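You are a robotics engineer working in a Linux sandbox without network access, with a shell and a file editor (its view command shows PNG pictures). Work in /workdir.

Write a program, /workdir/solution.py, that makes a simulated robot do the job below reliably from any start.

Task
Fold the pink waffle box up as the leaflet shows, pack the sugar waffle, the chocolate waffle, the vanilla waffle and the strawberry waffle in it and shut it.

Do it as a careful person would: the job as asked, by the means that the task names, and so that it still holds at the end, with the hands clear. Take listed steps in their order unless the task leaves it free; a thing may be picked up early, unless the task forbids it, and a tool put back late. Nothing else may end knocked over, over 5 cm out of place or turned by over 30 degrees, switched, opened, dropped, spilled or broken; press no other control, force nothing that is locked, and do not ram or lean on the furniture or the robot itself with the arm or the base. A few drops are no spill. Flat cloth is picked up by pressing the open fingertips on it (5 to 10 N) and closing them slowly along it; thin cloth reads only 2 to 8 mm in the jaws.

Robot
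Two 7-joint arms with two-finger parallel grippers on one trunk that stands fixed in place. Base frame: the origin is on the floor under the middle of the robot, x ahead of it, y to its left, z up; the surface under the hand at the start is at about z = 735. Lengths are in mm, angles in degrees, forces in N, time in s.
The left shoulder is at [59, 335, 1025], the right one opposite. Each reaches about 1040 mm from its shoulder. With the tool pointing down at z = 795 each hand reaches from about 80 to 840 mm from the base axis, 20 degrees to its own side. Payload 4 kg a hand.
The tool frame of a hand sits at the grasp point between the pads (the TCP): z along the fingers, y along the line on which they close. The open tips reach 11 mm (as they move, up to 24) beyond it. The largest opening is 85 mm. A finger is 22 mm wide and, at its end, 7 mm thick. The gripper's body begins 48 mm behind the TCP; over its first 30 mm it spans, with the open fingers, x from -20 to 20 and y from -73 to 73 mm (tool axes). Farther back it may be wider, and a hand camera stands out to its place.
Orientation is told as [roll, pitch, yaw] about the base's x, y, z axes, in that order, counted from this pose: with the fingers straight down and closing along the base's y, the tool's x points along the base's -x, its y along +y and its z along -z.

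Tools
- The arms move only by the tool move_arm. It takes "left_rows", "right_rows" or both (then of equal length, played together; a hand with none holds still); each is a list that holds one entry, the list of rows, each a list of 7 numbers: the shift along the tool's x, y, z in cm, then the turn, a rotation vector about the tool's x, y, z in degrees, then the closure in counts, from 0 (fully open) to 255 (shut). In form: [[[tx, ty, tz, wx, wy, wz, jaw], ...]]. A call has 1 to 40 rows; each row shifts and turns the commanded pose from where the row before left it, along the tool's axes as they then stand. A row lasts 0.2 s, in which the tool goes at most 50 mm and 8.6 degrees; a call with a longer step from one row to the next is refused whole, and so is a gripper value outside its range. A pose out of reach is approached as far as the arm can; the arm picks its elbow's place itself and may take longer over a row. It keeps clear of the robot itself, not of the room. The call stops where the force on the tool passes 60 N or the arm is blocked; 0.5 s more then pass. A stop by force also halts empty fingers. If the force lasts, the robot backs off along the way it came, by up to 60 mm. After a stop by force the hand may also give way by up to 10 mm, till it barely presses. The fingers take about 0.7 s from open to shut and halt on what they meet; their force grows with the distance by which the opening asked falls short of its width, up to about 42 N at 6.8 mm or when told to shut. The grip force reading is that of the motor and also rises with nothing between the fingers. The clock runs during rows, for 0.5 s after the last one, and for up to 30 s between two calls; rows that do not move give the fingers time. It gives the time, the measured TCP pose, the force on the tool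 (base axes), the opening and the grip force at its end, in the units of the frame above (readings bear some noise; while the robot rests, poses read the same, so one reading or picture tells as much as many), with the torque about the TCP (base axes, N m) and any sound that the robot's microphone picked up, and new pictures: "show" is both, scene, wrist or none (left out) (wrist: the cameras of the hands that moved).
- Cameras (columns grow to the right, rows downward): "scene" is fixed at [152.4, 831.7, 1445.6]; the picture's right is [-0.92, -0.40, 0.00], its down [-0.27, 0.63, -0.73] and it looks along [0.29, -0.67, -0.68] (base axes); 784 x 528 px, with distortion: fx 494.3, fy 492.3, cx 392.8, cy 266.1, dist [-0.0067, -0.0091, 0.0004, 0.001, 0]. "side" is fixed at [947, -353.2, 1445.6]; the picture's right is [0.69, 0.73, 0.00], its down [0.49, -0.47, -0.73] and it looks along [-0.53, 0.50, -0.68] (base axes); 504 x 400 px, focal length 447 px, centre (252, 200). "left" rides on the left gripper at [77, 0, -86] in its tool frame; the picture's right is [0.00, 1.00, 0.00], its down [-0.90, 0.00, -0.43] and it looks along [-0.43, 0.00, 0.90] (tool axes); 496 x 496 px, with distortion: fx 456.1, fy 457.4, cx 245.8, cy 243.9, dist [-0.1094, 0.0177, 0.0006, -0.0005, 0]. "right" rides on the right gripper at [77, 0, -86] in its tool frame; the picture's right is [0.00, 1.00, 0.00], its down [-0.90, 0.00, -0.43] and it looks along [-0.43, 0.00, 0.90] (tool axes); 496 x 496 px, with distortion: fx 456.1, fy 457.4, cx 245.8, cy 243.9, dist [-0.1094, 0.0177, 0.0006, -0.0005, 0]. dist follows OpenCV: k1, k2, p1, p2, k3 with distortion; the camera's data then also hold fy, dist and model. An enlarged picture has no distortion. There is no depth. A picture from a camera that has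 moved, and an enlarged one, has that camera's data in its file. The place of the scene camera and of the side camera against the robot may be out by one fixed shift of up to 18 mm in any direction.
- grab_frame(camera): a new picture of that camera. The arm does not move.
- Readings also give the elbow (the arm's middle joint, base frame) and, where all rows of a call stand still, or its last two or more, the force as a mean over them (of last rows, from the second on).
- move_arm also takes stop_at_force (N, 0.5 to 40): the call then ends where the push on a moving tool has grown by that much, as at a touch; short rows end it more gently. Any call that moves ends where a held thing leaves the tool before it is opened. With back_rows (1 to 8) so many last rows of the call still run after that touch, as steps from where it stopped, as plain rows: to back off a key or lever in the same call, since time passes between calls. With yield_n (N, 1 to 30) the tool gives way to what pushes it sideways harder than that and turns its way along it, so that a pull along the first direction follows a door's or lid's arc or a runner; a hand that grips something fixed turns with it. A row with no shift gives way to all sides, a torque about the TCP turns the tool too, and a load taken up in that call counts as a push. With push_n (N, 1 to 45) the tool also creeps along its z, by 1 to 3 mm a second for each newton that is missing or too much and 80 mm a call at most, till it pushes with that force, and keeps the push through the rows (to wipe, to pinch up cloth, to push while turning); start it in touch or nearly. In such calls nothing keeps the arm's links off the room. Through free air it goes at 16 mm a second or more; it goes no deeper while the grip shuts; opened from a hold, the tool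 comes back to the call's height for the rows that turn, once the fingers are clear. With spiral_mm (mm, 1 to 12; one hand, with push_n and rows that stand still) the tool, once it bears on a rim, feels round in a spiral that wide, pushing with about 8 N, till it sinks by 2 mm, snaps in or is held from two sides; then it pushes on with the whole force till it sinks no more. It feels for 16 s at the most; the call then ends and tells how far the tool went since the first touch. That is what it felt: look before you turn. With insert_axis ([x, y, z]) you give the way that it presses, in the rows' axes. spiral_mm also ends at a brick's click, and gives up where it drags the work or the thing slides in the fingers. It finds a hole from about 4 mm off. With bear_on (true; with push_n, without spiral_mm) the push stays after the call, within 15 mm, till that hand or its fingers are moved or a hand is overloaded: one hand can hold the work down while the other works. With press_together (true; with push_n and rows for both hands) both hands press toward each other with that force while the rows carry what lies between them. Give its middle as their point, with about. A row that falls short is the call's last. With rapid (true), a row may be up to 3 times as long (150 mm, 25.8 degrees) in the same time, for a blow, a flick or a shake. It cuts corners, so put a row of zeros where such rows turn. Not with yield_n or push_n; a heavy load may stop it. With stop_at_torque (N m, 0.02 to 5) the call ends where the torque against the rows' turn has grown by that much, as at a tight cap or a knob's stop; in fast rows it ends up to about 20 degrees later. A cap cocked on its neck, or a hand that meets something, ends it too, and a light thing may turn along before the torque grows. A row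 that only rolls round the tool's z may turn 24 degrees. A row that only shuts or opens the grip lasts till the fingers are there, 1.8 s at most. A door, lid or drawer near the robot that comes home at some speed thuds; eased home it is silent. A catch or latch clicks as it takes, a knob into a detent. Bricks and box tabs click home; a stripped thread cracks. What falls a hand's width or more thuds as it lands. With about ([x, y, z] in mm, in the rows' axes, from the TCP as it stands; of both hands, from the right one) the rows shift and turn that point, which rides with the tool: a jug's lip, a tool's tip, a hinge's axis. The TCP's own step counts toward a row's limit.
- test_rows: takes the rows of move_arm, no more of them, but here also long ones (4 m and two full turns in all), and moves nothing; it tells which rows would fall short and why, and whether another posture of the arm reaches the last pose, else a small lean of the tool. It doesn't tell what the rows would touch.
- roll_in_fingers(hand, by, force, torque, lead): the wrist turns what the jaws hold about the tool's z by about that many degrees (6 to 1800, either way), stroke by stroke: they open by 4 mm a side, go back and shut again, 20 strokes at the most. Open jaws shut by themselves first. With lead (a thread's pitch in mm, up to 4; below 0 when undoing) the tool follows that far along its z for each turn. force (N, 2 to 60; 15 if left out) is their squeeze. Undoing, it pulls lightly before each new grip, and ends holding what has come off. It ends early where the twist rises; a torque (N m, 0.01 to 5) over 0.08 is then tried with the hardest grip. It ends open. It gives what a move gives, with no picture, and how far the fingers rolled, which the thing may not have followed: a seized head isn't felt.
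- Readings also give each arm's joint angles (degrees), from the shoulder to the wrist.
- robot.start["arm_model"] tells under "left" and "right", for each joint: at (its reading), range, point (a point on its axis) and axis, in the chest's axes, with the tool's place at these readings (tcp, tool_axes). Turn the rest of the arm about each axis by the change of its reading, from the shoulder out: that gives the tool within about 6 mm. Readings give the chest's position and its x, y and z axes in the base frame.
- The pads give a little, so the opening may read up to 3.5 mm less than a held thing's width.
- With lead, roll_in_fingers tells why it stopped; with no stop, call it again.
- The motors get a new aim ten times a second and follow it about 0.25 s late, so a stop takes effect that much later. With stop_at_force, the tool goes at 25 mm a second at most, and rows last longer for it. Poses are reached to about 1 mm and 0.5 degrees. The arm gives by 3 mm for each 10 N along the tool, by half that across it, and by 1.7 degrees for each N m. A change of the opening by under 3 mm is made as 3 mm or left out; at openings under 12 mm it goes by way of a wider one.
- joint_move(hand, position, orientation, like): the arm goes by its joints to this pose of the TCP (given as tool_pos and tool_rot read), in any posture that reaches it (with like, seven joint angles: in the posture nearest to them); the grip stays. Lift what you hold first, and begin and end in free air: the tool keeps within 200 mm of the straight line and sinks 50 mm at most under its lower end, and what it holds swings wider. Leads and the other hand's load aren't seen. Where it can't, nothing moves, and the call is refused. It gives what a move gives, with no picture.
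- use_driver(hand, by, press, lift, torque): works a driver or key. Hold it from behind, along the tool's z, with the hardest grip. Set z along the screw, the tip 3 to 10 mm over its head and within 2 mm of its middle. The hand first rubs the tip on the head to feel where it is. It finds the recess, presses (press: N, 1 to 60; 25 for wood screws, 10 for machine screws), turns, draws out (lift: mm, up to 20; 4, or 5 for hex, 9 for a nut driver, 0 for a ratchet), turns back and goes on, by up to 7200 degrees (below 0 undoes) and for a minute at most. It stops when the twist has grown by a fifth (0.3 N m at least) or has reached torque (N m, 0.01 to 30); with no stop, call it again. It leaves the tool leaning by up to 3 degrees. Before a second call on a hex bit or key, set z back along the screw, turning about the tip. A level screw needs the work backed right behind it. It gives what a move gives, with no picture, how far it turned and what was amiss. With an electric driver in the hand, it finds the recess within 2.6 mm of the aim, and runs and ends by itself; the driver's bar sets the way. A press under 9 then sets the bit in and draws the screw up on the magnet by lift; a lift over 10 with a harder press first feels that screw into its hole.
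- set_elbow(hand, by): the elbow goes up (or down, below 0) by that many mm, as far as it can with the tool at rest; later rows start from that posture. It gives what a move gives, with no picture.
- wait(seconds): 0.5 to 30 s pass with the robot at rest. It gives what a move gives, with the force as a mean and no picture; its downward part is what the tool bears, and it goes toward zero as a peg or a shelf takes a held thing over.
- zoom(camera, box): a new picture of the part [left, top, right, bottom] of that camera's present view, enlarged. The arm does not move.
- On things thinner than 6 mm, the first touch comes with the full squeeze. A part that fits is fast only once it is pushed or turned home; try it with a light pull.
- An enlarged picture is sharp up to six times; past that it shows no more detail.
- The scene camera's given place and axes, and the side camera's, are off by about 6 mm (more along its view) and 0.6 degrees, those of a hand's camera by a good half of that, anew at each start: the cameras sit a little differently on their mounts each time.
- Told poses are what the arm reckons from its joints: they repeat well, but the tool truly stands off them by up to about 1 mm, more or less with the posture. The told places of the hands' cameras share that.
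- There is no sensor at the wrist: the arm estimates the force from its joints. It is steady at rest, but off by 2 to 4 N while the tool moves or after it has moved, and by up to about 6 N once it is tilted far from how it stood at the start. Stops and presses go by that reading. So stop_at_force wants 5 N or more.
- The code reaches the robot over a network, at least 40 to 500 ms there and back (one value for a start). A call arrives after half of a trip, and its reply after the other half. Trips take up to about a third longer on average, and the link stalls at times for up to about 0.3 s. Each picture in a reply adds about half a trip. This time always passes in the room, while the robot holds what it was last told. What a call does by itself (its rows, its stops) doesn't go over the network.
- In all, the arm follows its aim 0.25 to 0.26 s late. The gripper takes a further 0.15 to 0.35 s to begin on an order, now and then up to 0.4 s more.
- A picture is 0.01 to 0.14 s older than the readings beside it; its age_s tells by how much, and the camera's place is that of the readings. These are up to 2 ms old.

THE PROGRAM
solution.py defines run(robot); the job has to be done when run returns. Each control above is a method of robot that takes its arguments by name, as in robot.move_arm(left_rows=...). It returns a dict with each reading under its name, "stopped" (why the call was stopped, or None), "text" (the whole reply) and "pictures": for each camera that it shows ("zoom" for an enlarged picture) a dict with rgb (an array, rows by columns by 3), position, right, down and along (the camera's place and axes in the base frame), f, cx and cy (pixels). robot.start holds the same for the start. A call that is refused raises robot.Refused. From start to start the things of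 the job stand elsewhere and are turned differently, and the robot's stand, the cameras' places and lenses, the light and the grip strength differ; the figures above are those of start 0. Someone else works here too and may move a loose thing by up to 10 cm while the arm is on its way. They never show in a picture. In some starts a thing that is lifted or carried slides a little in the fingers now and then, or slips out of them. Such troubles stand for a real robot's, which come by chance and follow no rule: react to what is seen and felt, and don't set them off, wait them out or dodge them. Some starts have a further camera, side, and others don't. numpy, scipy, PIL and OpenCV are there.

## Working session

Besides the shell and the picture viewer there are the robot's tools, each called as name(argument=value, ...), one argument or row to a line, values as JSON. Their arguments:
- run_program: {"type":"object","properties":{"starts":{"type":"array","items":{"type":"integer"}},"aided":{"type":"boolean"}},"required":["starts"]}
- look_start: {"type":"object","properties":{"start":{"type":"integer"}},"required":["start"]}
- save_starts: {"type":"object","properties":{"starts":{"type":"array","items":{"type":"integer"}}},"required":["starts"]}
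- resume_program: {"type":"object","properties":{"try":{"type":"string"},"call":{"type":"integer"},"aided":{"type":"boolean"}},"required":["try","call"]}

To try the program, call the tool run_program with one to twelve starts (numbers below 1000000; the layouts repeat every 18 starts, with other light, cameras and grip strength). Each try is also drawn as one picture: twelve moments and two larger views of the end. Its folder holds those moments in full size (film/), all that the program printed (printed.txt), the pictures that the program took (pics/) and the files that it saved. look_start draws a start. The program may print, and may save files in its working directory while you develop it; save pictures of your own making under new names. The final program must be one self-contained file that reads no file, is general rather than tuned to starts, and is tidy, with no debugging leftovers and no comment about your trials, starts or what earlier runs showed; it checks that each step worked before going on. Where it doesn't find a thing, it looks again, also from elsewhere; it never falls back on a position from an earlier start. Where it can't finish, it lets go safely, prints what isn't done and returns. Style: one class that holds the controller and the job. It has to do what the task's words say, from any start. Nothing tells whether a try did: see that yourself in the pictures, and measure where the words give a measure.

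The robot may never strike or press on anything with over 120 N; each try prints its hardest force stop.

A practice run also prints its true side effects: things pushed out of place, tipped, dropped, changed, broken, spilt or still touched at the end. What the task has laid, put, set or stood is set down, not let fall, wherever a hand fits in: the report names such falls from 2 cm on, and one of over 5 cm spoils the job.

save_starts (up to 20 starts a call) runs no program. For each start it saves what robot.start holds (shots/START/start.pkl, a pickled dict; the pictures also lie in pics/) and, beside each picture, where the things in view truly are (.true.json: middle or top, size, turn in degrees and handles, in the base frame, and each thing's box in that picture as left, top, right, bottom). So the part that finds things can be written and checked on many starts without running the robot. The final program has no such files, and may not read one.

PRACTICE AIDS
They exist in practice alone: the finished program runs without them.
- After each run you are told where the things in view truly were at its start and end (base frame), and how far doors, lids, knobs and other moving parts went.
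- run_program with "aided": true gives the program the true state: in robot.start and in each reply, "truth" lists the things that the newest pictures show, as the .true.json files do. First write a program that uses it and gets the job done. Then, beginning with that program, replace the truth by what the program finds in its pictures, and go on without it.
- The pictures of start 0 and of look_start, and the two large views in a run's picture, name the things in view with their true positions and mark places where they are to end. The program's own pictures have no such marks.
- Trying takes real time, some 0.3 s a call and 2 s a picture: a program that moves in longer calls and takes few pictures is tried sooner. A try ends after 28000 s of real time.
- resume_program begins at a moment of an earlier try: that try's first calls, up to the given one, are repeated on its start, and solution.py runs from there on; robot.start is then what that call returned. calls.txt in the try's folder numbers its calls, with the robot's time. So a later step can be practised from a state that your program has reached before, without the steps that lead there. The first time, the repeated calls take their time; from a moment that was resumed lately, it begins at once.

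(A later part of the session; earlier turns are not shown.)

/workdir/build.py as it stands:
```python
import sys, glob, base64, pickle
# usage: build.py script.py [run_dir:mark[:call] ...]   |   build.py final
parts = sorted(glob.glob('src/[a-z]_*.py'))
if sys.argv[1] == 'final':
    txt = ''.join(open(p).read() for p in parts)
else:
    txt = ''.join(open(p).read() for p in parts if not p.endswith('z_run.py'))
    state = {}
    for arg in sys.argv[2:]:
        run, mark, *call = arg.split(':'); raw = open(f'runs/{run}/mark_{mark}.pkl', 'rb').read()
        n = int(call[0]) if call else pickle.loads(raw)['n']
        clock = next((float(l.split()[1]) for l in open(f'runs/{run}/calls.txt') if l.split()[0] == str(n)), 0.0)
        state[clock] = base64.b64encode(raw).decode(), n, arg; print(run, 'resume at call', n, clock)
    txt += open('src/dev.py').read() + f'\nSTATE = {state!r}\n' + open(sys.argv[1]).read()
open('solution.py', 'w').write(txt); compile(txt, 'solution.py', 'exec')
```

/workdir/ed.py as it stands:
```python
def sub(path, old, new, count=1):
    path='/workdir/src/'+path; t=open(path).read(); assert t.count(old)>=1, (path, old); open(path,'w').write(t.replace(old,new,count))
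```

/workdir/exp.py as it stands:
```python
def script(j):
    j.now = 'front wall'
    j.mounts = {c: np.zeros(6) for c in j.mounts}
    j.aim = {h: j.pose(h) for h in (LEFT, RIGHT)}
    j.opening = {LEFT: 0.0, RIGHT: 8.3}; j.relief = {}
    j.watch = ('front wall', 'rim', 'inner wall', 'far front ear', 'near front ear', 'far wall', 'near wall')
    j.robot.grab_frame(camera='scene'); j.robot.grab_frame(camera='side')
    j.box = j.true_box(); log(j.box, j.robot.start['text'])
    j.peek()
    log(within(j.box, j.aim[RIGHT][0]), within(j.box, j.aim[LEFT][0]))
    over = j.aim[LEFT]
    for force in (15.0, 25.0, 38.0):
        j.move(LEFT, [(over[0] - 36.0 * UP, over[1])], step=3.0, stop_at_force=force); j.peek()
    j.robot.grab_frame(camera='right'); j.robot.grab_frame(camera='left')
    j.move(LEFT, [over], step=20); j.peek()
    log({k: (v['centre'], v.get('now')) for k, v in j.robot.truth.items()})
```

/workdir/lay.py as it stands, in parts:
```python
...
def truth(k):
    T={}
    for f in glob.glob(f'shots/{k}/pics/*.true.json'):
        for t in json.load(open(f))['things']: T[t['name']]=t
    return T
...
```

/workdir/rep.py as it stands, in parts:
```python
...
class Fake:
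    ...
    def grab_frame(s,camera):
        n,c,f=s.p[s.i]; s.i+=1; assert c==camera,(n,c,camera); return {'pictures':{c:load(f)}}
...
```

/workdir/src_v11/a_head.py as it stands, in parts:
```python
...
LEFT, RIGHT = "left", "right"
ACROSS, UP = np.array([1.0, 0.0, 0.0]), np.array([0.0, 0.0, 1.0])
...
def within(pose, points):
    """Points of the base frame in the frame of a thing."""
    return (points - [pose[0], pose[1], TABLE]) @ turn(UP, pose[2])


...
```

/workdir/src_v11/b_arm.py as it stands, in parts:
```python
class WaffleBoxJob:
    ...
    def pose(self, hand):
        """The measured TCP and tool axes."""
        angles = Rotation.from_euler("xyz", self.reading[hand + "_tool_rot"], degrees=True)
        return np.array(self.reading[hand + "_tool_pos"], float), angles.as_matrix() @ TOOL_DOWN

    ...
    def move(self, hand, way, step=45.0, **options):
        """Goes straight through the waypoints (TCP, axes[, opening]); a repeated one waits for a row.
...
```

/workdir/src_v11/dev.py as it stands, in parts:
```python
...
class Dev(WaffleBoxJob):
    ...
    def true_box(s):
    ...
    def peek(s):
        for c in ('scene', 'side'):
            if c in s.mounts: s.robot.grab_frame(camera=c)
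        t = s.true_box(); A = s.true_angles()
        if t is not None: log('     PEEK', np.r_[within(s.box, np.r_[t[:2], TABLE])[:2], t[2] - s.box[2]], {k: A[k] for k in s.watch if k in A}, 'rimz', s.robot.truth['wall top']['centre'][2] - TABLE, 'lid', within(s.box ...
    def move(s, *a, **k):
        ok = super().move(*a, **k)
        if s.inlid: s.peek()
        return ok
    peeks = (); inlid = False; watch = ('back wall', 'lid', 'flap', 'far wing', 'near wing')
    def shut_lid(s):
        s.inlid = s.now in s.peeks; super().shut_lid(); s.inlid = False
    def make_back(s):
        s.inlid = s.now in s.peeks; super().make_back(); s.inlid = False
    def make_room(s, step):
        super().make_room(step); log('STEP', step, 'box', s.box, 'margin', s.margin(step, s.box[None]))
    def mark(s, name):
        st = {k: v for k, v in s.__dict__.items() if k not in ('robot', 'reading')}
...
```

resume_program(
  try="113_start7009",
  call=163,
  aided=true,
)

```text
start 7009: the program ran to its end; ended at 313 s after 4 calls; force stops 0; side effects: waffle box front is still touched; waffle box inner is still touched; picture: runs/114_start7009/film.png
truly, at the start (base frame, mm): pink waffle box middle [417.0, 227.0, 736.0], turned 9.0 degrees; sugar waffle middle [411.0, -136.0, 749.0], turned 164.0 degrees; pink waffle box inside top [417.0, 229.0, 737.0], turned 9.0 degrees; chocolate waffle middle [388.0, -208.0, 749.0], turned 159.0 degrees; vanilla waffle middle [520.0, -170.0, 749.0], turned 161.0 degrees; strawberry waffle middle [497.0, -243.0, 749.0], turned 165.0 degrees; waffle tray middle [454.0, -189.0, 741.0], turned 72.0 degrees; pink waffle box right side middle [546.0, 247.0, 736.0], turned to 0.0 degrees (shut 90.0, open 0.0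); pink waffle box right front ear middle [563.0, 137.0, 736.0], turned to -0.0 degrees (shut 90.0, open 0.0); pink waffle box right back ear middle [529.0, 355.0, 736.0], turned to 0.0 degrees (shut 90.0, open 0.0); pink waffle box front wall middle [434.0, 119.0, 736.0], turned to -0.0 degrees (shut 90.0, open 0.0); pink waffle box back wall middle [401.0, 336.0, 736.0], turned to -0.0 degrees (shut 90.0, open 0.0); pink waffle box wall top middle [438.0, 92.0, 736.0], turned to -0.0 degrees (shut 90.0, open 0.0); pink waffle box inner wall middle [442.0, 65.0, 736.0], turned to -0.0 degrees (shut 90.0, open 0.0); pink waffle box left side middle [288.0, 208.0, 736.0], turned to 0.0 degrees (shut 90.0, open 0.0); waffle box leaflet middle [795.0, 197.0, 868.0], turned -77.0 degrees
truly, at the end (base frame, mm): pink waffle box middle [482.0, 222.0, 736.0], turned 0.0 degrees; sugar waffle middle [411.0, -136.0, 749.0], turned 164.0 degrees; pink waffle box inside top [482.0, 224.0, 738.0], turned 0.0 degrees; chocolate waffle middle [388.0, -208.0, 749.0], turned 159.0 degrees; vanilla waffle middle [520.0, -170.0, 749.0], turned 161.0 degrees; strawberry waffle middle [497.0, -243.0, 749.0], turned 165.0 degrees; pink waffle box inner wall middle [482.0, 143.0, 763.0], turned to 107.5 degrees (shut 90.0, open 0.0); pink waffle box front wall middle [482.0, 136.0, 761.0], turned to 89.7 degrees (shut 90.0, open 0.0); pink waffle box wall top middle [482.0, 139.0, 786.0], turned to 71.0 degrees (shut 90.0, open 0.0); pink waffle box right front ear middle [560.0, 139.0, 761.0], turned to 89.6 degrees (shut 90.0, open 0.0); pink waffle box right side middle [589.0, 222.0, 761.0], turned to 88.6 degrees (shut 90.0, open 0.0); pink waffle box left side middle [375.0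, 222.0, 761.0], turned to 88.8 degrees (shut 90.0, open 0.0); pink waffle box right back ear middle [562.0, 307.0, 761.0], turned to 85.8 degrees (shut 90.0, open 0.0); pink waffle box left back ear middle [402.0, 307.0, 761.0], turned to 84.7 degrees (shut 90.0, open 0.0); pink waffle box back wall middle [482.0, 332.0, 736.0], turned to -0.0 degrees (shut 90.0, open 0.0); waffle box leaflet middle [795.0, 197.0, 868.0], turned -77.0 degrees
truly, parts that move: pink waffle box right side turns from 90 (shut) to 0 (open) degrees: 0 at the start, 0 to 142 on the way, 88.6 at the end; pink waffle box right front ear turns from 90 (shut) to 0 (open) degrees: -0 at the start, -12.7 to 146.1 on the way, 89.6 at the end; pink waffle box right back ear turns from 90 (shut) to 0 (open) degrees: 0 at the start, -12.7 to 148.9 on the way, 85.8 at the end; pink waffle box front wall turns from 90 (shut) to 0 (open) degrees: -0 at the start, -0 to 89.8 on the way, 89.7 at the end; pink waffle box back wall turns from 90 (shut) to 0 (open) degrees: -0 at the start, -0 to 1.2 on the way, -0 at the end; pink waffle box wall top turns from 90 (shut) to 0 (open) degrees: -0 at the start, -0 to 98.1 on the way, 71 at the end; pink waffle box inner wall turns from 90 (shut) to 0 (open) degrees: -0 at the start, -0 to 109.3 on the way, 107.5 at the end; pink waffle box left side turns from 90 (shut) to 0 (open) degrees: 0 at the start, 0 to 143.7 on the way, 88.8 at the end
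Traceback (most recent call last):
  File "solution.py", line 1453, in run
    script(j)
    ~~~~~~^^^
  File "solution.py", line 1476, in script
    j.peek()
    ~~~~~~^^
  File "solution.py", line 1429, in peek
    if t is not None: log('     PEEK', np.r_[within(s.box, np.r_[t[:2], TABLE])[:2], t[2] - s.box[2]], {k: A[k] for k in s.watch if k in A}, 'rimz', s.robot.truth['wall top']['centre'][2] - TABLE, 'lid', within(s.box, np.array(s.robot.truth['lid']['centre'])), 'crease', within(s.box, np.array(s.robot.truth['back wall']['pivot'])))
                                                                                                                                                                                                                                   ~~~~~~~~~~~~~^^^^^^^
KeyError: 'lid'
```

```bash
cd /workdir && cat runs/114_start7009/log.txt | head -40 | cut -c1-250; python3 - <<'E'
from ed import sub
sub('dev.py', ", 'lid', within(s.box, np.array(s.robot.truth['lid']['centre'])), 'crease', within(s.box, np.array(s.robot.truth['back wall']['pivot'])))", ", *[(k, within(s.box, np.array(s.robot.truth[k]['centre']))) for k in s.where if k in s.robot.truth])")
sub('dev.py', "peeks = (); inlid", "where = ('inner wall',); peeks = (); inlid")
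E
python3 build.py exp.py 097_start5013:front_ears
```

```text
[482.  222.2  -0. ] clock: 311.9
left_tool_pos: [573.2, 136.9, 820.5]
left_tool_rot: [18.3, -0.1, 89.9]
left_wrist_force: [1.1, -0.2, 0.5]
left_torque: [0.02, 0.33, -0.19]
left_width: 0.0
left_gripper_force: 24.3
left_joint angles: [14.7, 58.2, -6.9, 57.3, 0.1, 82.1, 70.9]
left_elbow: [407.1, 245.0, 1247.1]
right_tool_pos: [477.3, 139.0, 768.8]
right_tool_rot: [0.3, -8.0, -0.2]
right_wrist_force: [0.1, -2.2, -1.3]
right_torque: [0.55, -0.18, -0.12]
right_width: 9.2
right_gripper_force: 1.4
right_joint angles: [36.3, 60.0, -31.8, 70.3, 41.5, 55.9, 102.9]
right_elbow: [356.0, -119.9, 1238.0]
left joints allow a turn about the tool's z of: [120.0, -180.0]
chest position: [0.0, 0.0, 1024.7]
chest axes: [[1.0, -0.0001, 0.0], [0.0001, 1.0, 0.0], [0.0, 0.0, 1.0]]
PRINT Traceback (most recent call last):
  File "solution.py", line 1453, in run
    script(j)
    ~~~~~~^^^
  File "solution.py", line 1476, in script
    j.peek()
    ~~~~~~^^
  File "solution.py", line 1429, in peek
    if t is not None: log('     PEEK', np.r_[within(s.box, np.r_[t[:2], TABLE])[:2], t[2] - s.box[2]], {k: A[k] for k in s.watch if k in A}, 'rimz', s.robot.truth['wall top']['centre'][2] - TABLE, 'lid', within(s.box, np.array(s.robot.truth['lid']['c
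                                                                                                                                                                                                                                   ~~~~~~~~~~~~~^^^^^^^
KeyError: 'lid'

097_start5013 resume at call 155 271.8
```

resume_program(
  try="113_start7009",
  call=163,
  aided=true,
)

```text
start 7009: the program ran to its end; ended at 325 s after 18 calls; force stops 0; side effects: waffle box front is still touched; waffle box inner is still touched; picture: runs/115_start7009/film.png
truly, at the start (base frame, mm): pink waffle box middle [417.0, 227.0, 736.0], turned 9.0 degrees; sugar waffle middle [411.0, -136.0, 749.0], turned 164.0 degrees; pink waffle box inside top [417.0, 229.0, 737.0], turned 9.0 degrees; chocolate waffle middle [388.0, -208.0, 749.0], turned 159.0 degrees; vanilla waffle middle [520.0, -170.0, 749.0], turned 161.0 degrees; strawberry waffle middle [497.0, -243.0, 749.0], turned 165.0 degrees; waffle tray middle [454.0, -189.0, 741.0], turned 72.0 degrees; pink waffle box right side middle [546.0, 247.0, 736.0], turned to 0.0 degrees (shut 90.0, open 0.0); pink waffle box right front ear middle [563.0, 137.0, 736.0], turned to -0.0 degrees (shut 90.0, open 0.0); pink waffle box right back ear middle [529.0, 355.0, 736.0], turned to 0.0 degrees (shut 90.0, open 0.0); pink waffle box front wall middle [434.0, 119.0, 736.0], turned to -0.0 degrees (shut 90.0, open 0.0); pink waffle box back wall middle [401.0, 336.0, 736.0], turned to -0.0 degrees (shut 90.0, open 0.0); pink waffle box wall top middle [438.0, 92.0, 736.0], turned to -0.0 degrees (shut 90.0, open 0.0); pink waffle box inner wall middle [442.0, 65.0, 736.0], turned to -0.0 degrees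 (shut 90.0, open 0.0); pink waffle box left side middle [288.0, 208.0, 736.0], turned to 0.0 degrees (shut 90.0, open 0.0); waffle box leaflet middle [795.0, 197.0, 868.0], turned -77.0 degrees
truly, at the end (base frame, mm): pink waffle box middle [483.0, 222.0, 736.0], turned 0.0 degrees; sugar waffle middle [411.0, -136.0, 749.0], turned 164.0 degrees; pink waffle box inside top [483.0, 224.0, 738.0], turned 0.0 degrees; chocolate waffle middle [388.0, -208.0, 749.0], turned 159.0 degrees; vanilla waffle middle [520.0, -170.0, 749.0], turned 161.0 degrees; strawberry waffle middle [497.0, -243.0, 749.0], turned 165.0 degrees; pink waffle box inner wall middle [483.0, 142.0, 763.0], turned to 107.4 degrees (shut 90.0, open 0.0); pink waffle box front wall middle [483.0, 136.0, 761.0], turned to 89.7 degrees (shut 90.0, open 0.0); pink waffle box wall top middle [483.0, 139.0, 786.0], turned to 71.1 degrees (shut 90.0, open 0.0); pink waffle box right front ear middle [561.0, 139.0, 761.0], turned to 89.6 degrees (shut 90.0, open 0.0); pink waffle box right side middle [590.0, 222.0, 761.0], turned to 88.5 degrees (shut 90.0, open 0.0); pink waffle box left side middle [377.0, 222.0, 761.0], turned to 88.7 degrees (shut 90.0, open 0.0); pink waffle box right back ear middle [564.0, 307.0, 761.0], turned to 85.8 degrees (shut 90.0, open 0.0); pink waffle box left back ear middle [403.0, 307.0, 761.0], turned to 84.7 degrees (shut 90.0, open 0.0); pink waffle box back wall middle [484.0, 332.0, 736.0], turned to -0.0 degrees (shut 90.0, open 0.0); waffle box leaflet middle [795.0, 197.0, 868.0], turned -77.0 degrees
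truly, parts that move: pink waffle box right side turns from 90 (shut) to 0 (open) degrees: 0 at the start, 0 to 88.6 on the way, 88.5 at the end; pink waffle box right front ear turns from 90 (shut) to 0 (open) degrees: -0 at the start, -0 to 89.6 on the way, 89.6 at the end; pink waffle box right back ear turns from 90 (shut) to 0 (open) degrees: 0 at the start, 0 to 85.8 on the way, 85.8 at the end; pink waffle box front wall turns from 90 (shut) to 0 (open) degrees: -0 at the start, -0 to 89.7 on the way, 89.7 at the end; pink waffle box back wall turns from 90 (shut) to 0 (open) degrees: -0 at the start, -0.1 to -0 on the way, -0 at the end; pink waffle box wall top turns from 90 (shut) to 0 (open) degrees: -0 at the start, -0 to 71.1 on the way, 71.1 at the end; pink waffle box inner wall turns from 90 (shut) to 0 (open) degrees: -0 at the start, -0 to 107.5 on the way, 107.4 at the end; pink waffle box left side turns from 90 (shut) to 0 (open) degrees: 0 at the start, 0 to 88.8 on the way, 88.7 at the end
Traceback (most recent call last):
  File "solution.py", line 1453, in run
    script(j)
    ~~~~~~^^^
  File "solution.py", line 1483, in script
    log({k: (v['centre'], v.get('now')) for k, v in j.robot.truth.items()})
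             ~^^^^^^^^^^
KeyError: 'centre'
```

```bash
cd /workdir && cat runs/115_start7009/log.txt | tail -n +21 | cut -c1-300; ls runs/115_start7009/pics | grep png; grep -h -B7 -A1 "HEARD click" runs/0[6-9]*/log.txt | grep -E " r tip .* w[0-9]\.[0-9] g[0-9]\.|l tip .*touch|HEARD" | cut -c1-150 | head -80
```

```text
     PEEK [0. 0. 0.] {'front wall': 89.7, 'rim': 71.0, 'inner wall': 107.5, 'far wall': 88.6, 'near wall': 88.8} rimz 51.0 ('inner wall', array([  0. , -79.2,  28. ]))
[ -4.7 -83.2  33.8] [ 91.2 -85.3  85.5]
#160 316s l tip [ 84.4 -85.1  53.3] lag [ -0.6  -0.1 -26.3] att [90 18  0] F [ 0.6 -0.7  3.2] w0.0 g23.8 q [15 59 -7 57  0 81 71] gap145 touch
     PEEK [0. 0. 0.] {'front wall': 89.7, 'rim': 71.1, 'inner wall': 107.4, 'far wall': 88.6, 'near wall': 88.8} rimz 51.0 ('inner wall', array([  0. , -79.2,  28. ]))
#163 318s l tip [ 84.  -85.1  53.1] lag [ -0.3  -0.1 -26.1] att [90 18  0] F [ 0.  -0.2  2.9] w0.0 g23.9 q [15 59 -7 57  0 81 71] gap145 touch
     PEEK [0. 0. 0.] {'front wall': 89.7, 'rim': 71.1, 'inner wall': 107.4, 'far wall': 88.6, 'near wall': 88.7} rimz 51.0 ('inner wall', array([  0. , -79.2,  28. ]))
#166 322s l tip [ 85.1 -85.3  53.2] lag [ -1.4   0.1 -26.2] att [90 18  0] F [ 0.1 -0.5  2.3] w0.0 g24.0 q [15 59 -7 57  1 82 71] gap146 touch
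     PEEK [1. 0. 0.] {'front wall': 89.7, 'rim': 71.1, 'inner wall': 107.4, 'far wall': 88.6, 'near wall': 88.7} rimz 51.0 ('inner wall', array([  1. , -79.2,  28. ]))
#171 324s l tip [ 82.7 -85.4  61.3] lag [1.1 0.  1.7] att [90 18  0] F [ 0.  -1.   1.1] w0.0 g24.6 q [14 58 -8 58  0 82 71] gap144 
     PEEK [ 1.6 -0.2 -0.1] {'front wall': 89.7, 'rim': 71.1, 'inner wall': 107.4, 'far front ear': 89.6, 'far wall': 88.5, 'near wall': 88.7} rimz 51.0 ('inner wall', array([  1. , -80.2,  28. ]))
PRINT Traceback (most recent call last):
  File "solution.py", line 1453, in run
    script(j)
    ~~~~~~^^^
  File "solution.py", line 1483, in script
    log({k: (v['centre'], v.get('now')) for k, v in j.robot.truth.items()})
             ~^^^^^^^^^^
KeyError: 'centre'

196_scene.png
197_side.png
198_scene.png
199_side.png
201_scene.png
202_side.png
204_scene.png
205_side.png
207_scene.png
208_side.png
209_right.png
210_left.png
212_scene.png
213_side.png
     HEARD click, click
     HEARD click, click
     HEARD click, click
     HEARD click, click
#162 323s r tip [  0.2 -82.9  12.9] lag [-0.4  0.2  4.5] att [ 0 -8  0] F [ 2.4 -1.5 -6.9] w8.4 g9.0 q [ 40  63 -28  61  37  61 104] gap175 
     HEARD click, click
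     HEARD click, click
     HEARD click, click
     HEARD click, click
     HEARD click, click
     HEARD click, click
     HEARD click, click
     HEARD click, click
     HEARD click, click
     HEARD click, click
     HEARD click, click
     HEARD click, click
     HEARD click, click
     HEARD click, click
     HEARD click, click
     HEARD click, click
     HEARD click, click
     HEARD click, click
     HEARD click, click
     HEARD click, click
     HEARD click, click
#176 314s l tip [ 85.6 -82.5  52.5] lag [ -0.7  -0.1 -17. ] att [90 18  0] F [-0.4 -1.2  4.8] w0.0 g23.7 q [ 12  59 -11  59   3  80  67] gap145 touch
     HEARD click, click
#164 299s r tip [  0.7 -83.1  10.2] lag [-0.8  0.7  0.3] att [ 0 -8  0] F [-1.5 -2.5  0.5] w8.7 g0.8 q [ 34  62 -38  70  48  59 102] gap174 
#168 310s l tip [ 85.4 -82.2  52.6] lag [ -0.4  -0.4 -25.1] att [90 18  0] F [-0.1 -0.5  4.1] w0.0 g22.8 q [ 12  58 -11  61   3  79  67] gap142 touch
     HEARD click, click
#164 276s r tip [ -0.5 -82.1  10.1] lag [ 0.3 -0.3  0.4] att [ 0 -8  0] F [ 0.5  0.5 -1.8] w9.0 g2.3 q [ 36  62 -34  67  43  58 103] gap174 
#168 286s l tip [ 85.5 -82.7  52.3] lag [ -0.4   0.  -24.8] att [90 18  0] F [-1.4 -2.3  4.1] w0.0 g23.8 q [ 10  60 -17  58   8  81  67] gap144 touch
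     HEARD click, click
#162 284s r tip [ -0.7 -82.6  10. ] lag [0.6 0.3 0.5] att [ 0 -8  0] F [ 0.8 -0.2 -0.1] w9.2 g0.1 q [ 33  62 -40  71  49  59 102] gap173 
#166 294s l tip [ 85.1 -82.7  52.2] lag [ -0.2   0.1 -24.7] att [90 18  0] F [-0.7 -0.3  2.4] w0.0 g31.5 q [  9  59 -17  59   7  80  64] gap145 touch
     HEARD click, click
#163 297s r tip [ -1.3 -81.9  10.3] lag [ 1.2 -0.4  0.2] att [ 0 -8  0] F [ 0.8  0.9 -0.4] w8.0 g1.3 q [ 45  56 -10  71  18  49 118] gap174 
#167 307s l tip [ 84.5 -83.1  52.4] lag [  0.4   0.5 -24.9] att [90 18  0] F [1.  0.2 1.7] w0.0 g30.4 q [ 14  60 -11  55   4  82  69] gap144 touch
     HEARD click, click
#163 274s r tip [ -0.3 -81.7  10. ] lag [ 0.2 -0.6  0.5] att [ 0 -8  0] F [-2.2 -1.9 -1.6] w8.8 g2.9 q [ 37  63 -34  65  43  60 100] gap171 
#167 284s l tip [ 85.2 -82.4  52.1] lag [ -0.2  -0.2 -24.6] att [90 18  0] F [-1.7  0.4  3.3] w0.0 g34.1 q [ 13  59 -10  58   4  81  73] gap144 touch
     HEARD click, click
#164 305s r tip [  1.  -84.    9.8] lag [-1.1  1.6  0.7] att [ 0 -8  0] F [ 1.6  1.7 -1.6] w9.9 g1.2 q [ 50  50   0  84  10  42 120] gap174 
#168 315s l tip [ 84.8 -82.9  52.5] lag [  0.1   0.3 -25. ] att [90 18  0] F [1.6 0.9 3.6] w0.0 g17.5 q [20 58 -8 59  0 80 68] gap143 touch
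     HEARD click, click
#165 291s r tip [  0.4 -82.3  10.7] lag [-0.4 -0.1 -0.1] att [ 0 -8  0] F [ 1.2  0.1 -1.2] w8.3 g1.2 q [ 32  63 -42  69  51  61  98] gap173 
#169 301s l tip [ 84.9 -83.7  52.6] lag [  0.1   1.  -25.1] att [90 18  0] F [-1.3  2.1  2.5] w0.0 g29.5 q [14 59 -8 58  1 80 71] gap143 touch
     HEARD click, click
#162 322s r tip [ -0.8 -82.1  10.1] lag [ 0.7 -0.3  0.4] att [ 0 -8  0] F [-2.2  0.8 -0.1] w9.0 g1.1 q [ 45  49  -6  88  16  40 116] gap174 
#166 333s l tip [ 86.2 -82.8  51.8] lag [ -1.3   0.1 -24.3] att [90 18  0] F [-1.3 -0.2  3.4] w0.0 g20.9 q [23 59 -5 57 -2 81 67] gap144 touch
     HEARD click, click
#196 344s r tip [  0.9 -81.9   9.4] lag [-0.9 -0.5  1.2] att [ 0 -8  0] F [ 0.6 -1.   1.3] w8.8 g1.0 q [ 38  60 -30  70  40  56 102] gap173 
#200 354s l tip [ 85.9 -82.8  52.5] lag [ -0.9   0.3 -25. ] att [90 18  0] F [-2.   0.9 -0.3] w0.0 g20.5 q [ 12  58 -12  61   5  79  69] gap145 touch
     HEARD click, click
#242 369s r tip [  1.2 -82.4  10.3] lag [-1.2 -0.   0.3] att [ 0 -8  0] F [ 0.5 -3.8  3.8] w9.2 g1.8 q [ 38  60 -29  69  39  56 104] gap173 
#249 380s l tip [ 84.3 -82.8  52.3] lag [  0.6   0.2 -24.8] att [90 18  0] F [-0.9  0.5  1.5] w0.0 g21.6 q [13 58 -9 61  2 79 71] gap143 touch
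     HEARD click, click
#229 585s r tip [ -0.4 -82.3  11.9] lag [ 0.4 -0.1 -1.4] att [ 0 -8  0] F [-2.  -3.2  1.4] w8.8 g0.8 q [ 38  66 -41  62  49  64  99] gap175 
#233 595s l tip [ 85.4 -82.8  52.4] lag [ -0.5   0.2 -24.9] att [90 18  0] F [-2.1  1.2  2. ] w0.0 g21.7 q [  2  59 -27  63  17  79  64] gap145 touch
     HEARD click, click
#201 354s r tip [  1.  -83.2  10. ] lag [-1.   0.8  0.6] att [ 0 -8  0] F [ 0.2 -2.1  1.7] w8.7 g1.4 q [ 34  64 -41  68  50  61 101] gap175 
#205 365s l tip [ 84.5 -83.   52.5] lag [  0.6   0.4 -25. ] att [90 18  0] F [-0.  -0.6  4.1] w0.0 g17.3 q [  7  59 -22  60  12  80  62] gap143 touch
     HEARD click, click
#218 354s r tip [  0.9 -82.3   9.4] lag [-0.9 -0.1  1.2] att [ 0 -8  0] F [ 0.2 -4.1  3.6] w8.4 g2.3 q [ 42  68 -42  58  51  67  96] gap174 
#222 364s l tip [ 85.6 -82.9  51.8] lag [ -0.7   0.2 -24.3] att [90 18  0] F [-1.5  0.6  2.3] w0.0 g25.3 q [ -1  55 -26  73  16  74  65] gap144 touch
     HEARD click, click
#230 390s r tip [  0.5 -82.2   9. ] lag [-0.5 -0.2  1.5] att [ 0 -8  0] F [-1.1 -0.3  2.2] w8.8 g0.3 q [ 35  65 -43  66  52  63  98] gap173 
#234 400s l tip [ 85.1 -83.6  52.4] lag [ -0.2   1.1 -24.9] att [90 18  0] F [-2.1  1.2 -0.4] w0.0 g20.9 q [  6  59 -23  62  13  79  64] gap144 touch
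     HEARD click, click
#168 363s r tip [  0.7 -82.1   9.5] lag [-0.7 -0.2  1.1] att [ 0 -8  0] F [ 1.4 -0.3  1. ] w8.0 g1.0 q [ 34  62 -38  69  48  59 100] gap173 
#172 374s l tip [ 85.3 -83.1  52.5] lag [ -0.4   0.5 -25. ] att [90 18  0] F [-1.6  0.3  2.2] w0.0 g27.6 q [14 59 -8 57  1 81 71] gap144 touch
     HEARD click, click
#167 301s r tip [ -0.4 -83.   10.9] lag [ 0.4  0.6 -0.3] att [ 0 -8  0] F [-1.5 -2.   2.3] w8.7 g1.2 q [ 35  61 -37  70  46  58 102] gap175 
#171 312s l tip [ 85.  -82.5  52.5] lag [ -0.1  -0.1 -25. ] att [90 18  0] F [-3.  -1.9  2.4] w0.0 g22.1 q [ 12  58 -11  60   3  80  68] gap145 touch
     HEARD click, click
#181 302s r tip [  0.4 -82.3   9.5] lag [-0.5  0.   1. ] att [ 0 -8  0] F [ 1.5 -1.9 -0.3] w8.4 g0.8 q [ 48  62 -21  61  30  58 106] gap174 
#185 312s l tip [ 85.3 -82.   51.8] lag [ -0.3  -0.5 -24.3] att [90 18  0] F [-0.7 -0.3  2.1] w0.0 g28.3 q [  4  53 -16  73   8  73  70] gap144 touch
     HEARD click, click
```

```bash
cd /workdir && grep -h "HEARD" runs/*/log.txt | sort | uniq -c | sort -rn | head; grep -B1 -H "HEARD click" runs/0[5-9]*/log.txt runs/1*/log.txt | grep -v HEARD | grep -v "l tip.*touch" | grep tip | cut -c1-170; cat > exp.py <<'E'
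def script(j):
    j.now = 'front wall'
    j.mounts = {c: np.zeros(6) for c in j.mounts}
    j.aim = {h: j.pose(h) for h in (LEFT, RIGHT)}
    j.opening = {LEFT: 0.0, RIGHT: 8.3}; j.relief = {}
    j.watch = ('front wall', 'rim', 'inner wall', 'far front ear', 'near front ear', 'far wall', 'near wall')
    j.robot.grab_frame(camera='scene'); j.robot.grab_frame(camera='side')
    j.box = j.true_box()
    j.peek()
    over = j.aim[LEFT]
    j.move(LEFT, [(over[0] - 36.0 * UP, over[1])], step=3.0, stop_at_force=15.0); j.peek()
    j.move(RIGHT, [(*j.aim[RIGHT], 4.0)] * 4); j.peek()
    for force in (15.0, 25.0, 38.0):
        j.move(LEFT, [(over[0] - 36.0 * UP, over[1])], step=3.0, stop_at_force=force); j.peek()
    j.move(LEFT, [over], step=20); j.peek()
    j.move(RIGHT, [(*j.aim[RIGHT], 30.0)] * 4); j.peek()
E
python3 build.py exp.py 097_start5013:front_ears
```

```text
     89      HEARD click, click
runs/056_start2016/log.txt-#169 289s r tip [ -0.4 -81.6  50.8] lag [ 0.4 -0.9 -6.3] att [0 0 0] F [-1.9 -1.1  8.4] w0.0 g33.0 q [ 34  62 -38  58  35  69 113] gap172 
runs/056_start2017/log.txt-#163 300s r tip [ -0.5 -81.2  20.8] lag [  0.4  -1.3 -13.3] att [ 0 -8  0] F [-3.5 -5.8 23. ] w8.0 g18.2 q [ 49  50  -3  81  12  44 121] gap173
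runs/056_start2018/log.txt-#162 276s r tip [  0.7 -82.3  19. ] lag [ -0.6  -0.3 -11.5] att [ 0 -8  0] F [-2.6 -4.8 17.3] w8.0 g13.9 q [ 36  60 -32  70  41  57 104] gap174
runs/056_start2019/log.txt-#179 320s r tip [  2.1 -83.1  17.6] lag [ -2.    0.5 -10.1] att [ 0 -8  0] F [-1.  -7.9 15.1] w8.0 g10.4 q [ 53  60 -10  61  19  57 112] gap175
runs/056_start2020/log.txt-#164 282s r tip [ -0.  -82.2  26.8] lag [  0.1  -0.3 -19.3] att [ 0 -8  0] F [-8.8 -9.5 34.8] w8.0 g30.0 q [ 45  48  -8  85  18  43 114] gap175
runs/056_start2021/log.txt-#180 290s r tip [  0.5 -81.8  24. ] lag [ -0.2  -0.8 -16.5] att [ 0 -9  0] F [-5.6 -7.3 26.7] w8.1 g16.6 q [ 39  60 -33  67  43  60 101] gap174
runs/056_start2022/log.txt-#165 353s r tip [  1.8 -82.2  20.3] lag [ -1.8  -0.3 -12.8] att [ 0 -8  0] F [-3.8 -6.5 18.5] w8.0 g15.9 q [ 39  62 -33  63  42  61 104] gap174
runs/056_start2023/log.txt-#164 276s r tip [  0.4 -80.7  26.5] lag [ -0.2  -1.7 -19. ] att [ 0 -8  0] F [-8.2 -7.1 28.9] w8.1 g22.1 q [ 37  59 -32  69  41  58 104] gap175
runs/056_start2024/log.txt-#163 301s r tip [  1.6 -82.4  18.7] lag [ -1.5  -0.2 -11.2] att [ 0 -8  0] F [-3.3 -5.8 18. ] w8.0 g15.4 q [ 38  62 -34  64  43  61 100] gap174
runs/060_start2025/log.txt-#181 292s r tip [  1.2 -83.1  22.3] lag [ -0.9   0.6 -14.8] att [ 0 -9  0] F [-4.2 -7.5 22.5] w8.1 g15.7 q [ 37  59 -33  70  42  58 102] gap174
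runs/060_start2026/log.txt-#167 368s r tip [ -0.5 -82.   50.5] lag [ 0.6 -0.6 -6. ] att [0 0 0] F [-2.1  0.9  9.4] w0.0 g34.5 q [ 39  65 -34  49  32  73 112] gap171 
runs/060_start2027/log.txt-#170 292s r tip [ -0.2 -80.3  51.5] lag [ 0.3 -2.4 -7. ] att [0 0 0] F [-1.3 -2.9 13. ] w0.0 g17.8 q [ 44  51  -5  71   4  58 128] gap171 
runs/060_start2028/log.txt-#162 274s r tip [ -0.2 -82.9  15.2] lag [ 0.   0.4 -7.8] att [ 0 -8  0] F [ 0.4 -3.7 16.3] w8.2 g11.0 q [ 36  61 -34  67  43  59 104] gap174 
runs/060_start2029/log.txt-#163 328s r tip [  1.6 -82.9  18.2] lag [ -1.5   0.3 -10.7] att [ 0 -8  0] F [-3.9 -7.2 18.5] w8.0 g15.2 q [ 40  62 -28  62  37  60 104] gap173
runs/060_start2030/log.txt-#165 278s r tip [  0.8 -82.3  22.1] lag [ -0.6  -0.3 -14.6] att [ 0 -9  0] F [-7.  -5.9 22.2] w8.0 g15.6 q [ 35  60 -36  70  46  58 103] gap172
runs/060_start2031/log.txt-#163 287s r tip [  1.3 -82.   17.8] lag [ -1.3  -0.4 -10.3] att [ 0 -8  0] F [-3.  -4.1 15.3] w8.0 g12.3 q [ 46  55  -9  72  18  50 118] gap175
runs/060_start2032/log.txt-#166 311s r tip [  0.4 -81.4  50.6] lag [-0.4 -1.1 -6.1] att [0 0 0] F [-1.7 -1.8 10. ] w0.0 g27.8 q [ 31  63 -44  60  41  71 110] gap169 
runs/060_start2033/log.txt-#164 340s r tip [ -0.7 -82.2  23.1] lag [  0.7  -0.6 -15.6] att [ 0 -8  1] F [-10.8  -6.2  27.2] w8.0 g19.7 q [ 29  50 -26  89  38  44 116] gap
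runs/079_start3017/log.txt-#166 353s r tip [  1.9 -82.4  18.1] lag [ -1.7  -0.2 -10.6] att [ 0 -9  0] F [-2.7 -5.3 19.1] w7.9 g16.3 q [ 50  51  -1  81  11  44 119] gap174
runs/079_start4014/log.txt-#164 355s r tip [  0.4 -82.1  24.8] lag [ -0.3  -0.5 -17.3] att [ 0 -8  0] F [ -8.3 -10.7  27.7] w8.1 g24.8 q [ 37  60 -33  67  42  60 103] gap
runs/079_start4015/log.txt-#164 287s r tip [ -0.  -81.5  80.3] lag [-0.1 -1.   1.2] att [ 0 -8  0] F [-2.5 -1.1  0.3] w30.0 g0.0 q [ 44  47 -12  77  18  54 114] gap176 
runs/079_start4033/log.txt-#179 313s r tip [  1.3 -82.7  18.5] lag [ -1.1   0.2 -11. ] att [ 0 -8  0] F [-4.2 -6.6 19.6] w8.0 g14.8 q [ 48  54 -10  75  20  49 113] gap174
runs/079_start4043/log.txt-#162 299s r tip [  0.6 -82.8  14. ] lag [-0.7  0.2 -6.5] att [ 0 -8  0] F [-3.2 -5.2 15.8] w7.9 g12.3 q [ 51  51   1  82   9  44 120] gap174 
runs/079_start4067/log.txt-#164 309s r tip [  0.8 -82.9  19. ] lag [ -0.7   0.3 -11.5] att [ 0 -8  0] F [-6.2 -3.8 23.1] w8.0 g18.2 q [ 30  50 -24  89  36  43 118] gap175
runs/079_start4074/log.txt-#167 295s r tip [  0.4 -81.2  51.2] lag [-0.3 -1.3 -6.7] att [0 0 0] F [-4.6 -5.3 12.4] w0.0 g19.1 q [ 36  64 -37  53  35  72 113] gap173 
runs/079_start4096/log.txt-#167 343s r tip [ -0.3 -81.4  50.8] lag [ 0.1 -1.2 -6.3] att [0 0 0] F [-0.2 -2.7 11.6] w0.0 g34.0 q [ 39  65 -33  47  31  74 113] gap170 
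runs/079_start4099/log.txt-#163 294s r tip [  2.6 -82.   18.3] lag [ -2.5  -0.5 -10.8] att [ 0 -8  0] F [-2.8 -5.5 20.1] w8.1 g15.8 q [ 38  61 -31  65  39  59 105] gap173
runs/079_start4104/log.txt-#166 276s r tip [  1.2 -82.   21.3] lag [ -1.   -0.6 -13.8] att [ 0 -8  0] F [-3.2 -6.1 22.2] w8.0 g17.5 q [ 37  60 -34  68  43  59 103] gap173
runs/079_start4113/log.txt-#180 312s r tip [  1.6 -83.1  17.3] lag [-1.4  0.6 -9.8] att [ 0 -8  0] F [-2.9 -4.  16.3] w7.9 g13.3 q [ 39  59 -33  73  43  56  98] gap174 
runs/080_start4001/log.txt-#163 314s r tip [  1.  -82.6  23.2] lag [ -0.7   0.  -15.7] att [ 0 -9  0] F [-5.3 -7.3 23.8] w8.0 g22.1 q [ 35  57 -34  77  44  55  98] gap174
runs/080_start4034/log.txt-#163 272s r tip [  2.5 -83.8  14.6] lag [-2.4  1.3 -7.1] att [ 0 -8  0] F [-2.  -5.3 13.4] w8.1 g10.3 q [ 36  60 -31  70  41  57 103] gap174 
runs/080_start4063/log.txt-#168 340s r tip [  0.8 -81.6  51.5] lag [-0.6 -0.8 -7. ] att [ 0  0 -1] F [-2.5 -0.9  9. ] w0.0 g27.1 q [ 35  62 -36  56  34  70 113] gap171 
runs/080_start4072/log.txt-#162 320s r tip [  1.4 -82.5  16.2] lag [-1.4  0.1 -8.7] att [ 0 -8  0] F [-5.  -3.1 15.8] w8.0 g12.4 q [ 45  48  -6  88  17  40 115] gap174 
runs/080_start4086/log.txt-#164 292s r tip [  1.3 -82.2  19.7] lag [ -1.2  -0.3 -12.2] att [ 0 -8  0] F [-4.8 -6.9 19.1] w8.0 g18.3 q [ 37  60 -33  68  42  58 103] gap173
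097_start5013 resume at call 155 271.8
```

resume_program(
  try="113_start7009",
  call=163,
  aided=true,
)

```text
start 7009: the program ran to its end; ended at 332 s after 25 calls; force stops 0; side effects: none; picture: runs/116_start7009/film.png
truly, at the start (base frame, mm): pink waffle box middle [417.0, 227.0, 736.0], turned 9.0 degrees; sugar waffle middle [411.0, -136.0, 749.0], turned 164.0 degrees; pink waffle box inside top [417.0, 229.0, 737.0], turned 9.0 degrees; chocolate waffle middle [388.0, -208.0, 749.0], turned 159.0 degrees; vanilla waffle middle [520.0, -170.0, 749.0], turned 161.0 degrees; strawberry waffle middle [497.0, -243.0, 749.0], turned 165.0 degrees; waffle tray middle [454.0, -189.0, 741.0], turned 72.0 degrees; pink waffle box right side middle [546.0, 247.0, 736.0], turned to 0.0 degrees (shut 90.0, open 0.0); pink waffle box right front ear middle [563.0, 137.0, 736.0], turned to -0.0 degrees (shut 90.0, open 0.0); pink waffle box right back ear middle [529.0, 355.0, 736.0], turned to 0.0 degrees (shut 90.0, open 0.0); pink waffle box front wall middle [434.0, 119.0, 736.0], turned to -0.0 degrees (shut 90.0, open 0.0); pink waffle box back wall middle [401.0, 336.0, 736.0], turned to -0.0 degrees (shut 90.0, open 0.0); pink waffle box wall top middle [438.0, 92.0, 736.0], turned to -0.0 degrees (shut 90.0, open 0.0); pink waffle box inner wall middle [442.0, 65.0, 736.0], turned to -0.0 degrees (shut 90.0, open 0.0); pink waffle box left side middle [288.0, 208.0, 736.0], turned to 0.0 degrees (shut 90.0, open 0.0); waffle box leaflet middle [795.0, 197.0, 868.0], turned -77.0 degrees
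truly, at the end (base frame, mm): pink waffle box middle [484.0, 222.0, 736.0], turned 0.0 degrees; sugar waffle middle [411.0, -136.0, 749.0], turned 164.0 degrees; pink waffle box inside top [484.0, 223.0, 738.0], turned 0.0 degrees; chocolate waffle middle [388.0, -208.0, 749.0], turned 159.0 degrees; vanilla waffle middle [520.0, -170.0, 749.0], turned 161.0 degrees; strawberry waffle middle [497.0, -243.0, 749.0], turned 165.0 degrees; pink waffle box inner wall middle [483.0, 142.0, 761.0], turned to 94.3 degrees (shut 90.0, open 0.0); pink waffle box front wall middle [483.0, 136.0, 761.0], turned to 89.4 degrees (shut 90.0, open 0.0); pink waffle box wall top middle [483.0, 139.0, 785.0], turned to 84.8 degrees (shut 90.0, open 0.0); pink waffle box right side middle [590.0, 222.0, 761.0], turned to 89.0 degrees (shut 90.0, open 0.0); pink waffle box left side middle [377.0, 222.0, 761.0], turned to 89.0 degrees (shut 90.0, open 0.0); pink waffle box right back ear middle [564.0, 306.0, 761.0], turned to 85.7 degrees (shut 90.0, open 0.0); pink waffle box left back ear middle [404.0, 307.0, 761.0], turned to 84.6 degrees (shut 90.0, open 0.0); pink waffle box back wall middle [484.0, 332.0, 736.0], turned to -0.2 degrees (shut 90.0, open 0.0); waffle box leaflet middle [795.0, 197.0, 868.0], turned -77.0 degrees; pink waffle box lid middle [484.0, 437.0, 736.0], turned to 0.1 degrees (shut 90.0, open 0.0)
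truly, parts that move: pink waffle box right side turns from 90 (shut) to 0 (open) degrees: 0 at the start, 0 to 89 on the way, 89 at the end; pink waffle box right front ear turns from 90 (shut) to 0 (open) degrees: -0 at the start, -0 to -0 on the way, -0 at the end; pink waffle box right back ear turns from 90 (shut) to 0 (open) degrees: 0 at the start, 0 to 85.8 on the way, 85.7 at the end; pink waffle box front wall turns from 90 (shut) to 0 (open) degrees: -0 at the start, -0 to 89.8 on the way, 89.4 at the end; pink waffle box back wall turns from 90 (shut) to 0 (open) degrees: -0 at the start, -0.3 to -0 on the way, -0.2 at the end; pink waffle box wall top turns from 90 (shut) to 0 (open) degrees: -0 at the start, -0 to 85.7 on the way, 84.8 at the end; pink waffle box inner wall turns from 90 (shut) to 0 (open) degrees: -0 at the start, -0 to 107.6 on the way, 94.3 at the end; pink waffle box left side turns from 90 (shut) to 0 (open) degrees: 0 at the start, 0 to 89 on the way, 89 at the end
```

```bash
cd /workdir && cat runs/116_start7009/log.txt | cut -c1-300
```

```text
     PEEK [0. 0. 0.] {'front wall': 89.7, 'rim': 71.0, 'inner wall': 107.5, 'far wall': 88.6, 'near wall': 88.8} rimz 51.0 ('inner wall', array([  0. , -79.2,  28. ]))
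#160 316s l tip [ 84.4 -85.1  53.3] lag [ -0.6  -0.1 -26.3] att [90 18  0] F [ 0.6 -0.7  3.2] w0.0 g23.8 q [15 59 -7 57  0 81 71] gap145 touch
     PEEK [0. 0. 0.] {'front wall': 89.7, 'rim': 71.1, 'inner wall': 107.4, 'far wall': 88.6, 'near wall': 88.8} rimz 51.0 ('inner wall', array([  0. , -79.2,  28. ]))
#163 318s r tip [ -1.4 -83.1  10.2] lag [0.1 0.  0. ] att [ 0 -8  0] F [ 1.3 -3.3 -1.3] w8.0 g12.4 q [ 36  60 -32  70  42  56 103] gap146 
     PEEK [ 0.6  0.4 -0.3] {'front wall': 89.8, 'rim': 72.7, 'inner wall': 107.5, 'far wall': 88.6, 'near wall': 88.7} rimz 51.0 ('inner wall', array([  0. , -80.2,  28. ]))
#166 321s l tip [ 84.2 -85.   52.8] lag [ -0.5  -0.2 -25.8] att [90 18  0] F [ 1.1 -0.4  3.4] w0.0 g24.2 q [15 59 -7 57  0 81 71] gap146 touch
     PEEK [ 0.4  0.4 -0.3] {'front wall': 89.7, 'rim': 77.8, 'inner wall': 102.6, 'far wall': 88.7, 'near wall': 88.7} rimz 51.0 ('inner wall', array([  0. , -80.2,  27. ]))
#169 324s l tip [ 84.3 -85.3  52.2] lag [ -0.6   0.1 -25.2] att [90 18  0] F [-0.2 -0.9  3.1] w0.0 g23.7 q [14 59 -7 57  0 81 71] gap146 touch
     HEARD click, click
     PEEK [ 0.6  0.4 -0.3] {'front wall': 89.5, 'rim': 83.8, 'inner wall': 96.7, 'far wall': 88.9, 'near wall': 88.9} rimz 50.0 ('inner wall', array([  0. , -80.2,  27. ]))
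#172 327s l tip [ 85.3 -85.4  52.3] lag [ -1.5   0.2 -25.3] att [90 18  0] F [-0.7 -0.8  4.8] w0.0 g23.8 q [14 59 -7 57  1 81 71] gap146 touch
     PEEK [ 1.6  0.2 -0.3] {'front wall': 89.5, 'rim': 85.7, 'inner wall': 94.8, 'far wall': 89.0, 'near wall': 89.0} rimz 50.0 ('inner wall', array([  1. , -80.2,  26. ]))
#175 329s l tip [ 82.7 -84.7  61.3] lag [ 1.1 -0.5  1.7] att [90 18  0] F [ 1.6 -0.1 -0.9] w0.0 g24.4 q [14 58 -8 58  1 82 71] gap144 
     PEEK [ 2.   0.2 -0.2] {'front wall': 89.5, 'rim': 85.7, 'inner wall': 94.8, 'far wall': 89.0, 'near wall': 89.0} rimz 50.0 ('inner wall', array([  2. , -80.2,  26. ]))
#178 331s r tip [ -0.3 -83.8  10.8] lag [-1.1  0.7  0.2] att [ 0 -8  0] F [ 0.2 -2.4 -2.1] w30.0 g0.0 q [ 36  60 -32  70  42  56 103] gap145 
     PEEK [ 1.6 -0.4 -0.1] {'front wall': 89.4, 'rim': 84.8, 'inner wall': 94.3, 'far wall': 89.0, 'near wall': 89.0} rimz 50.0 ('inner wall', array([  1. , -80.2,  26. ]))
```

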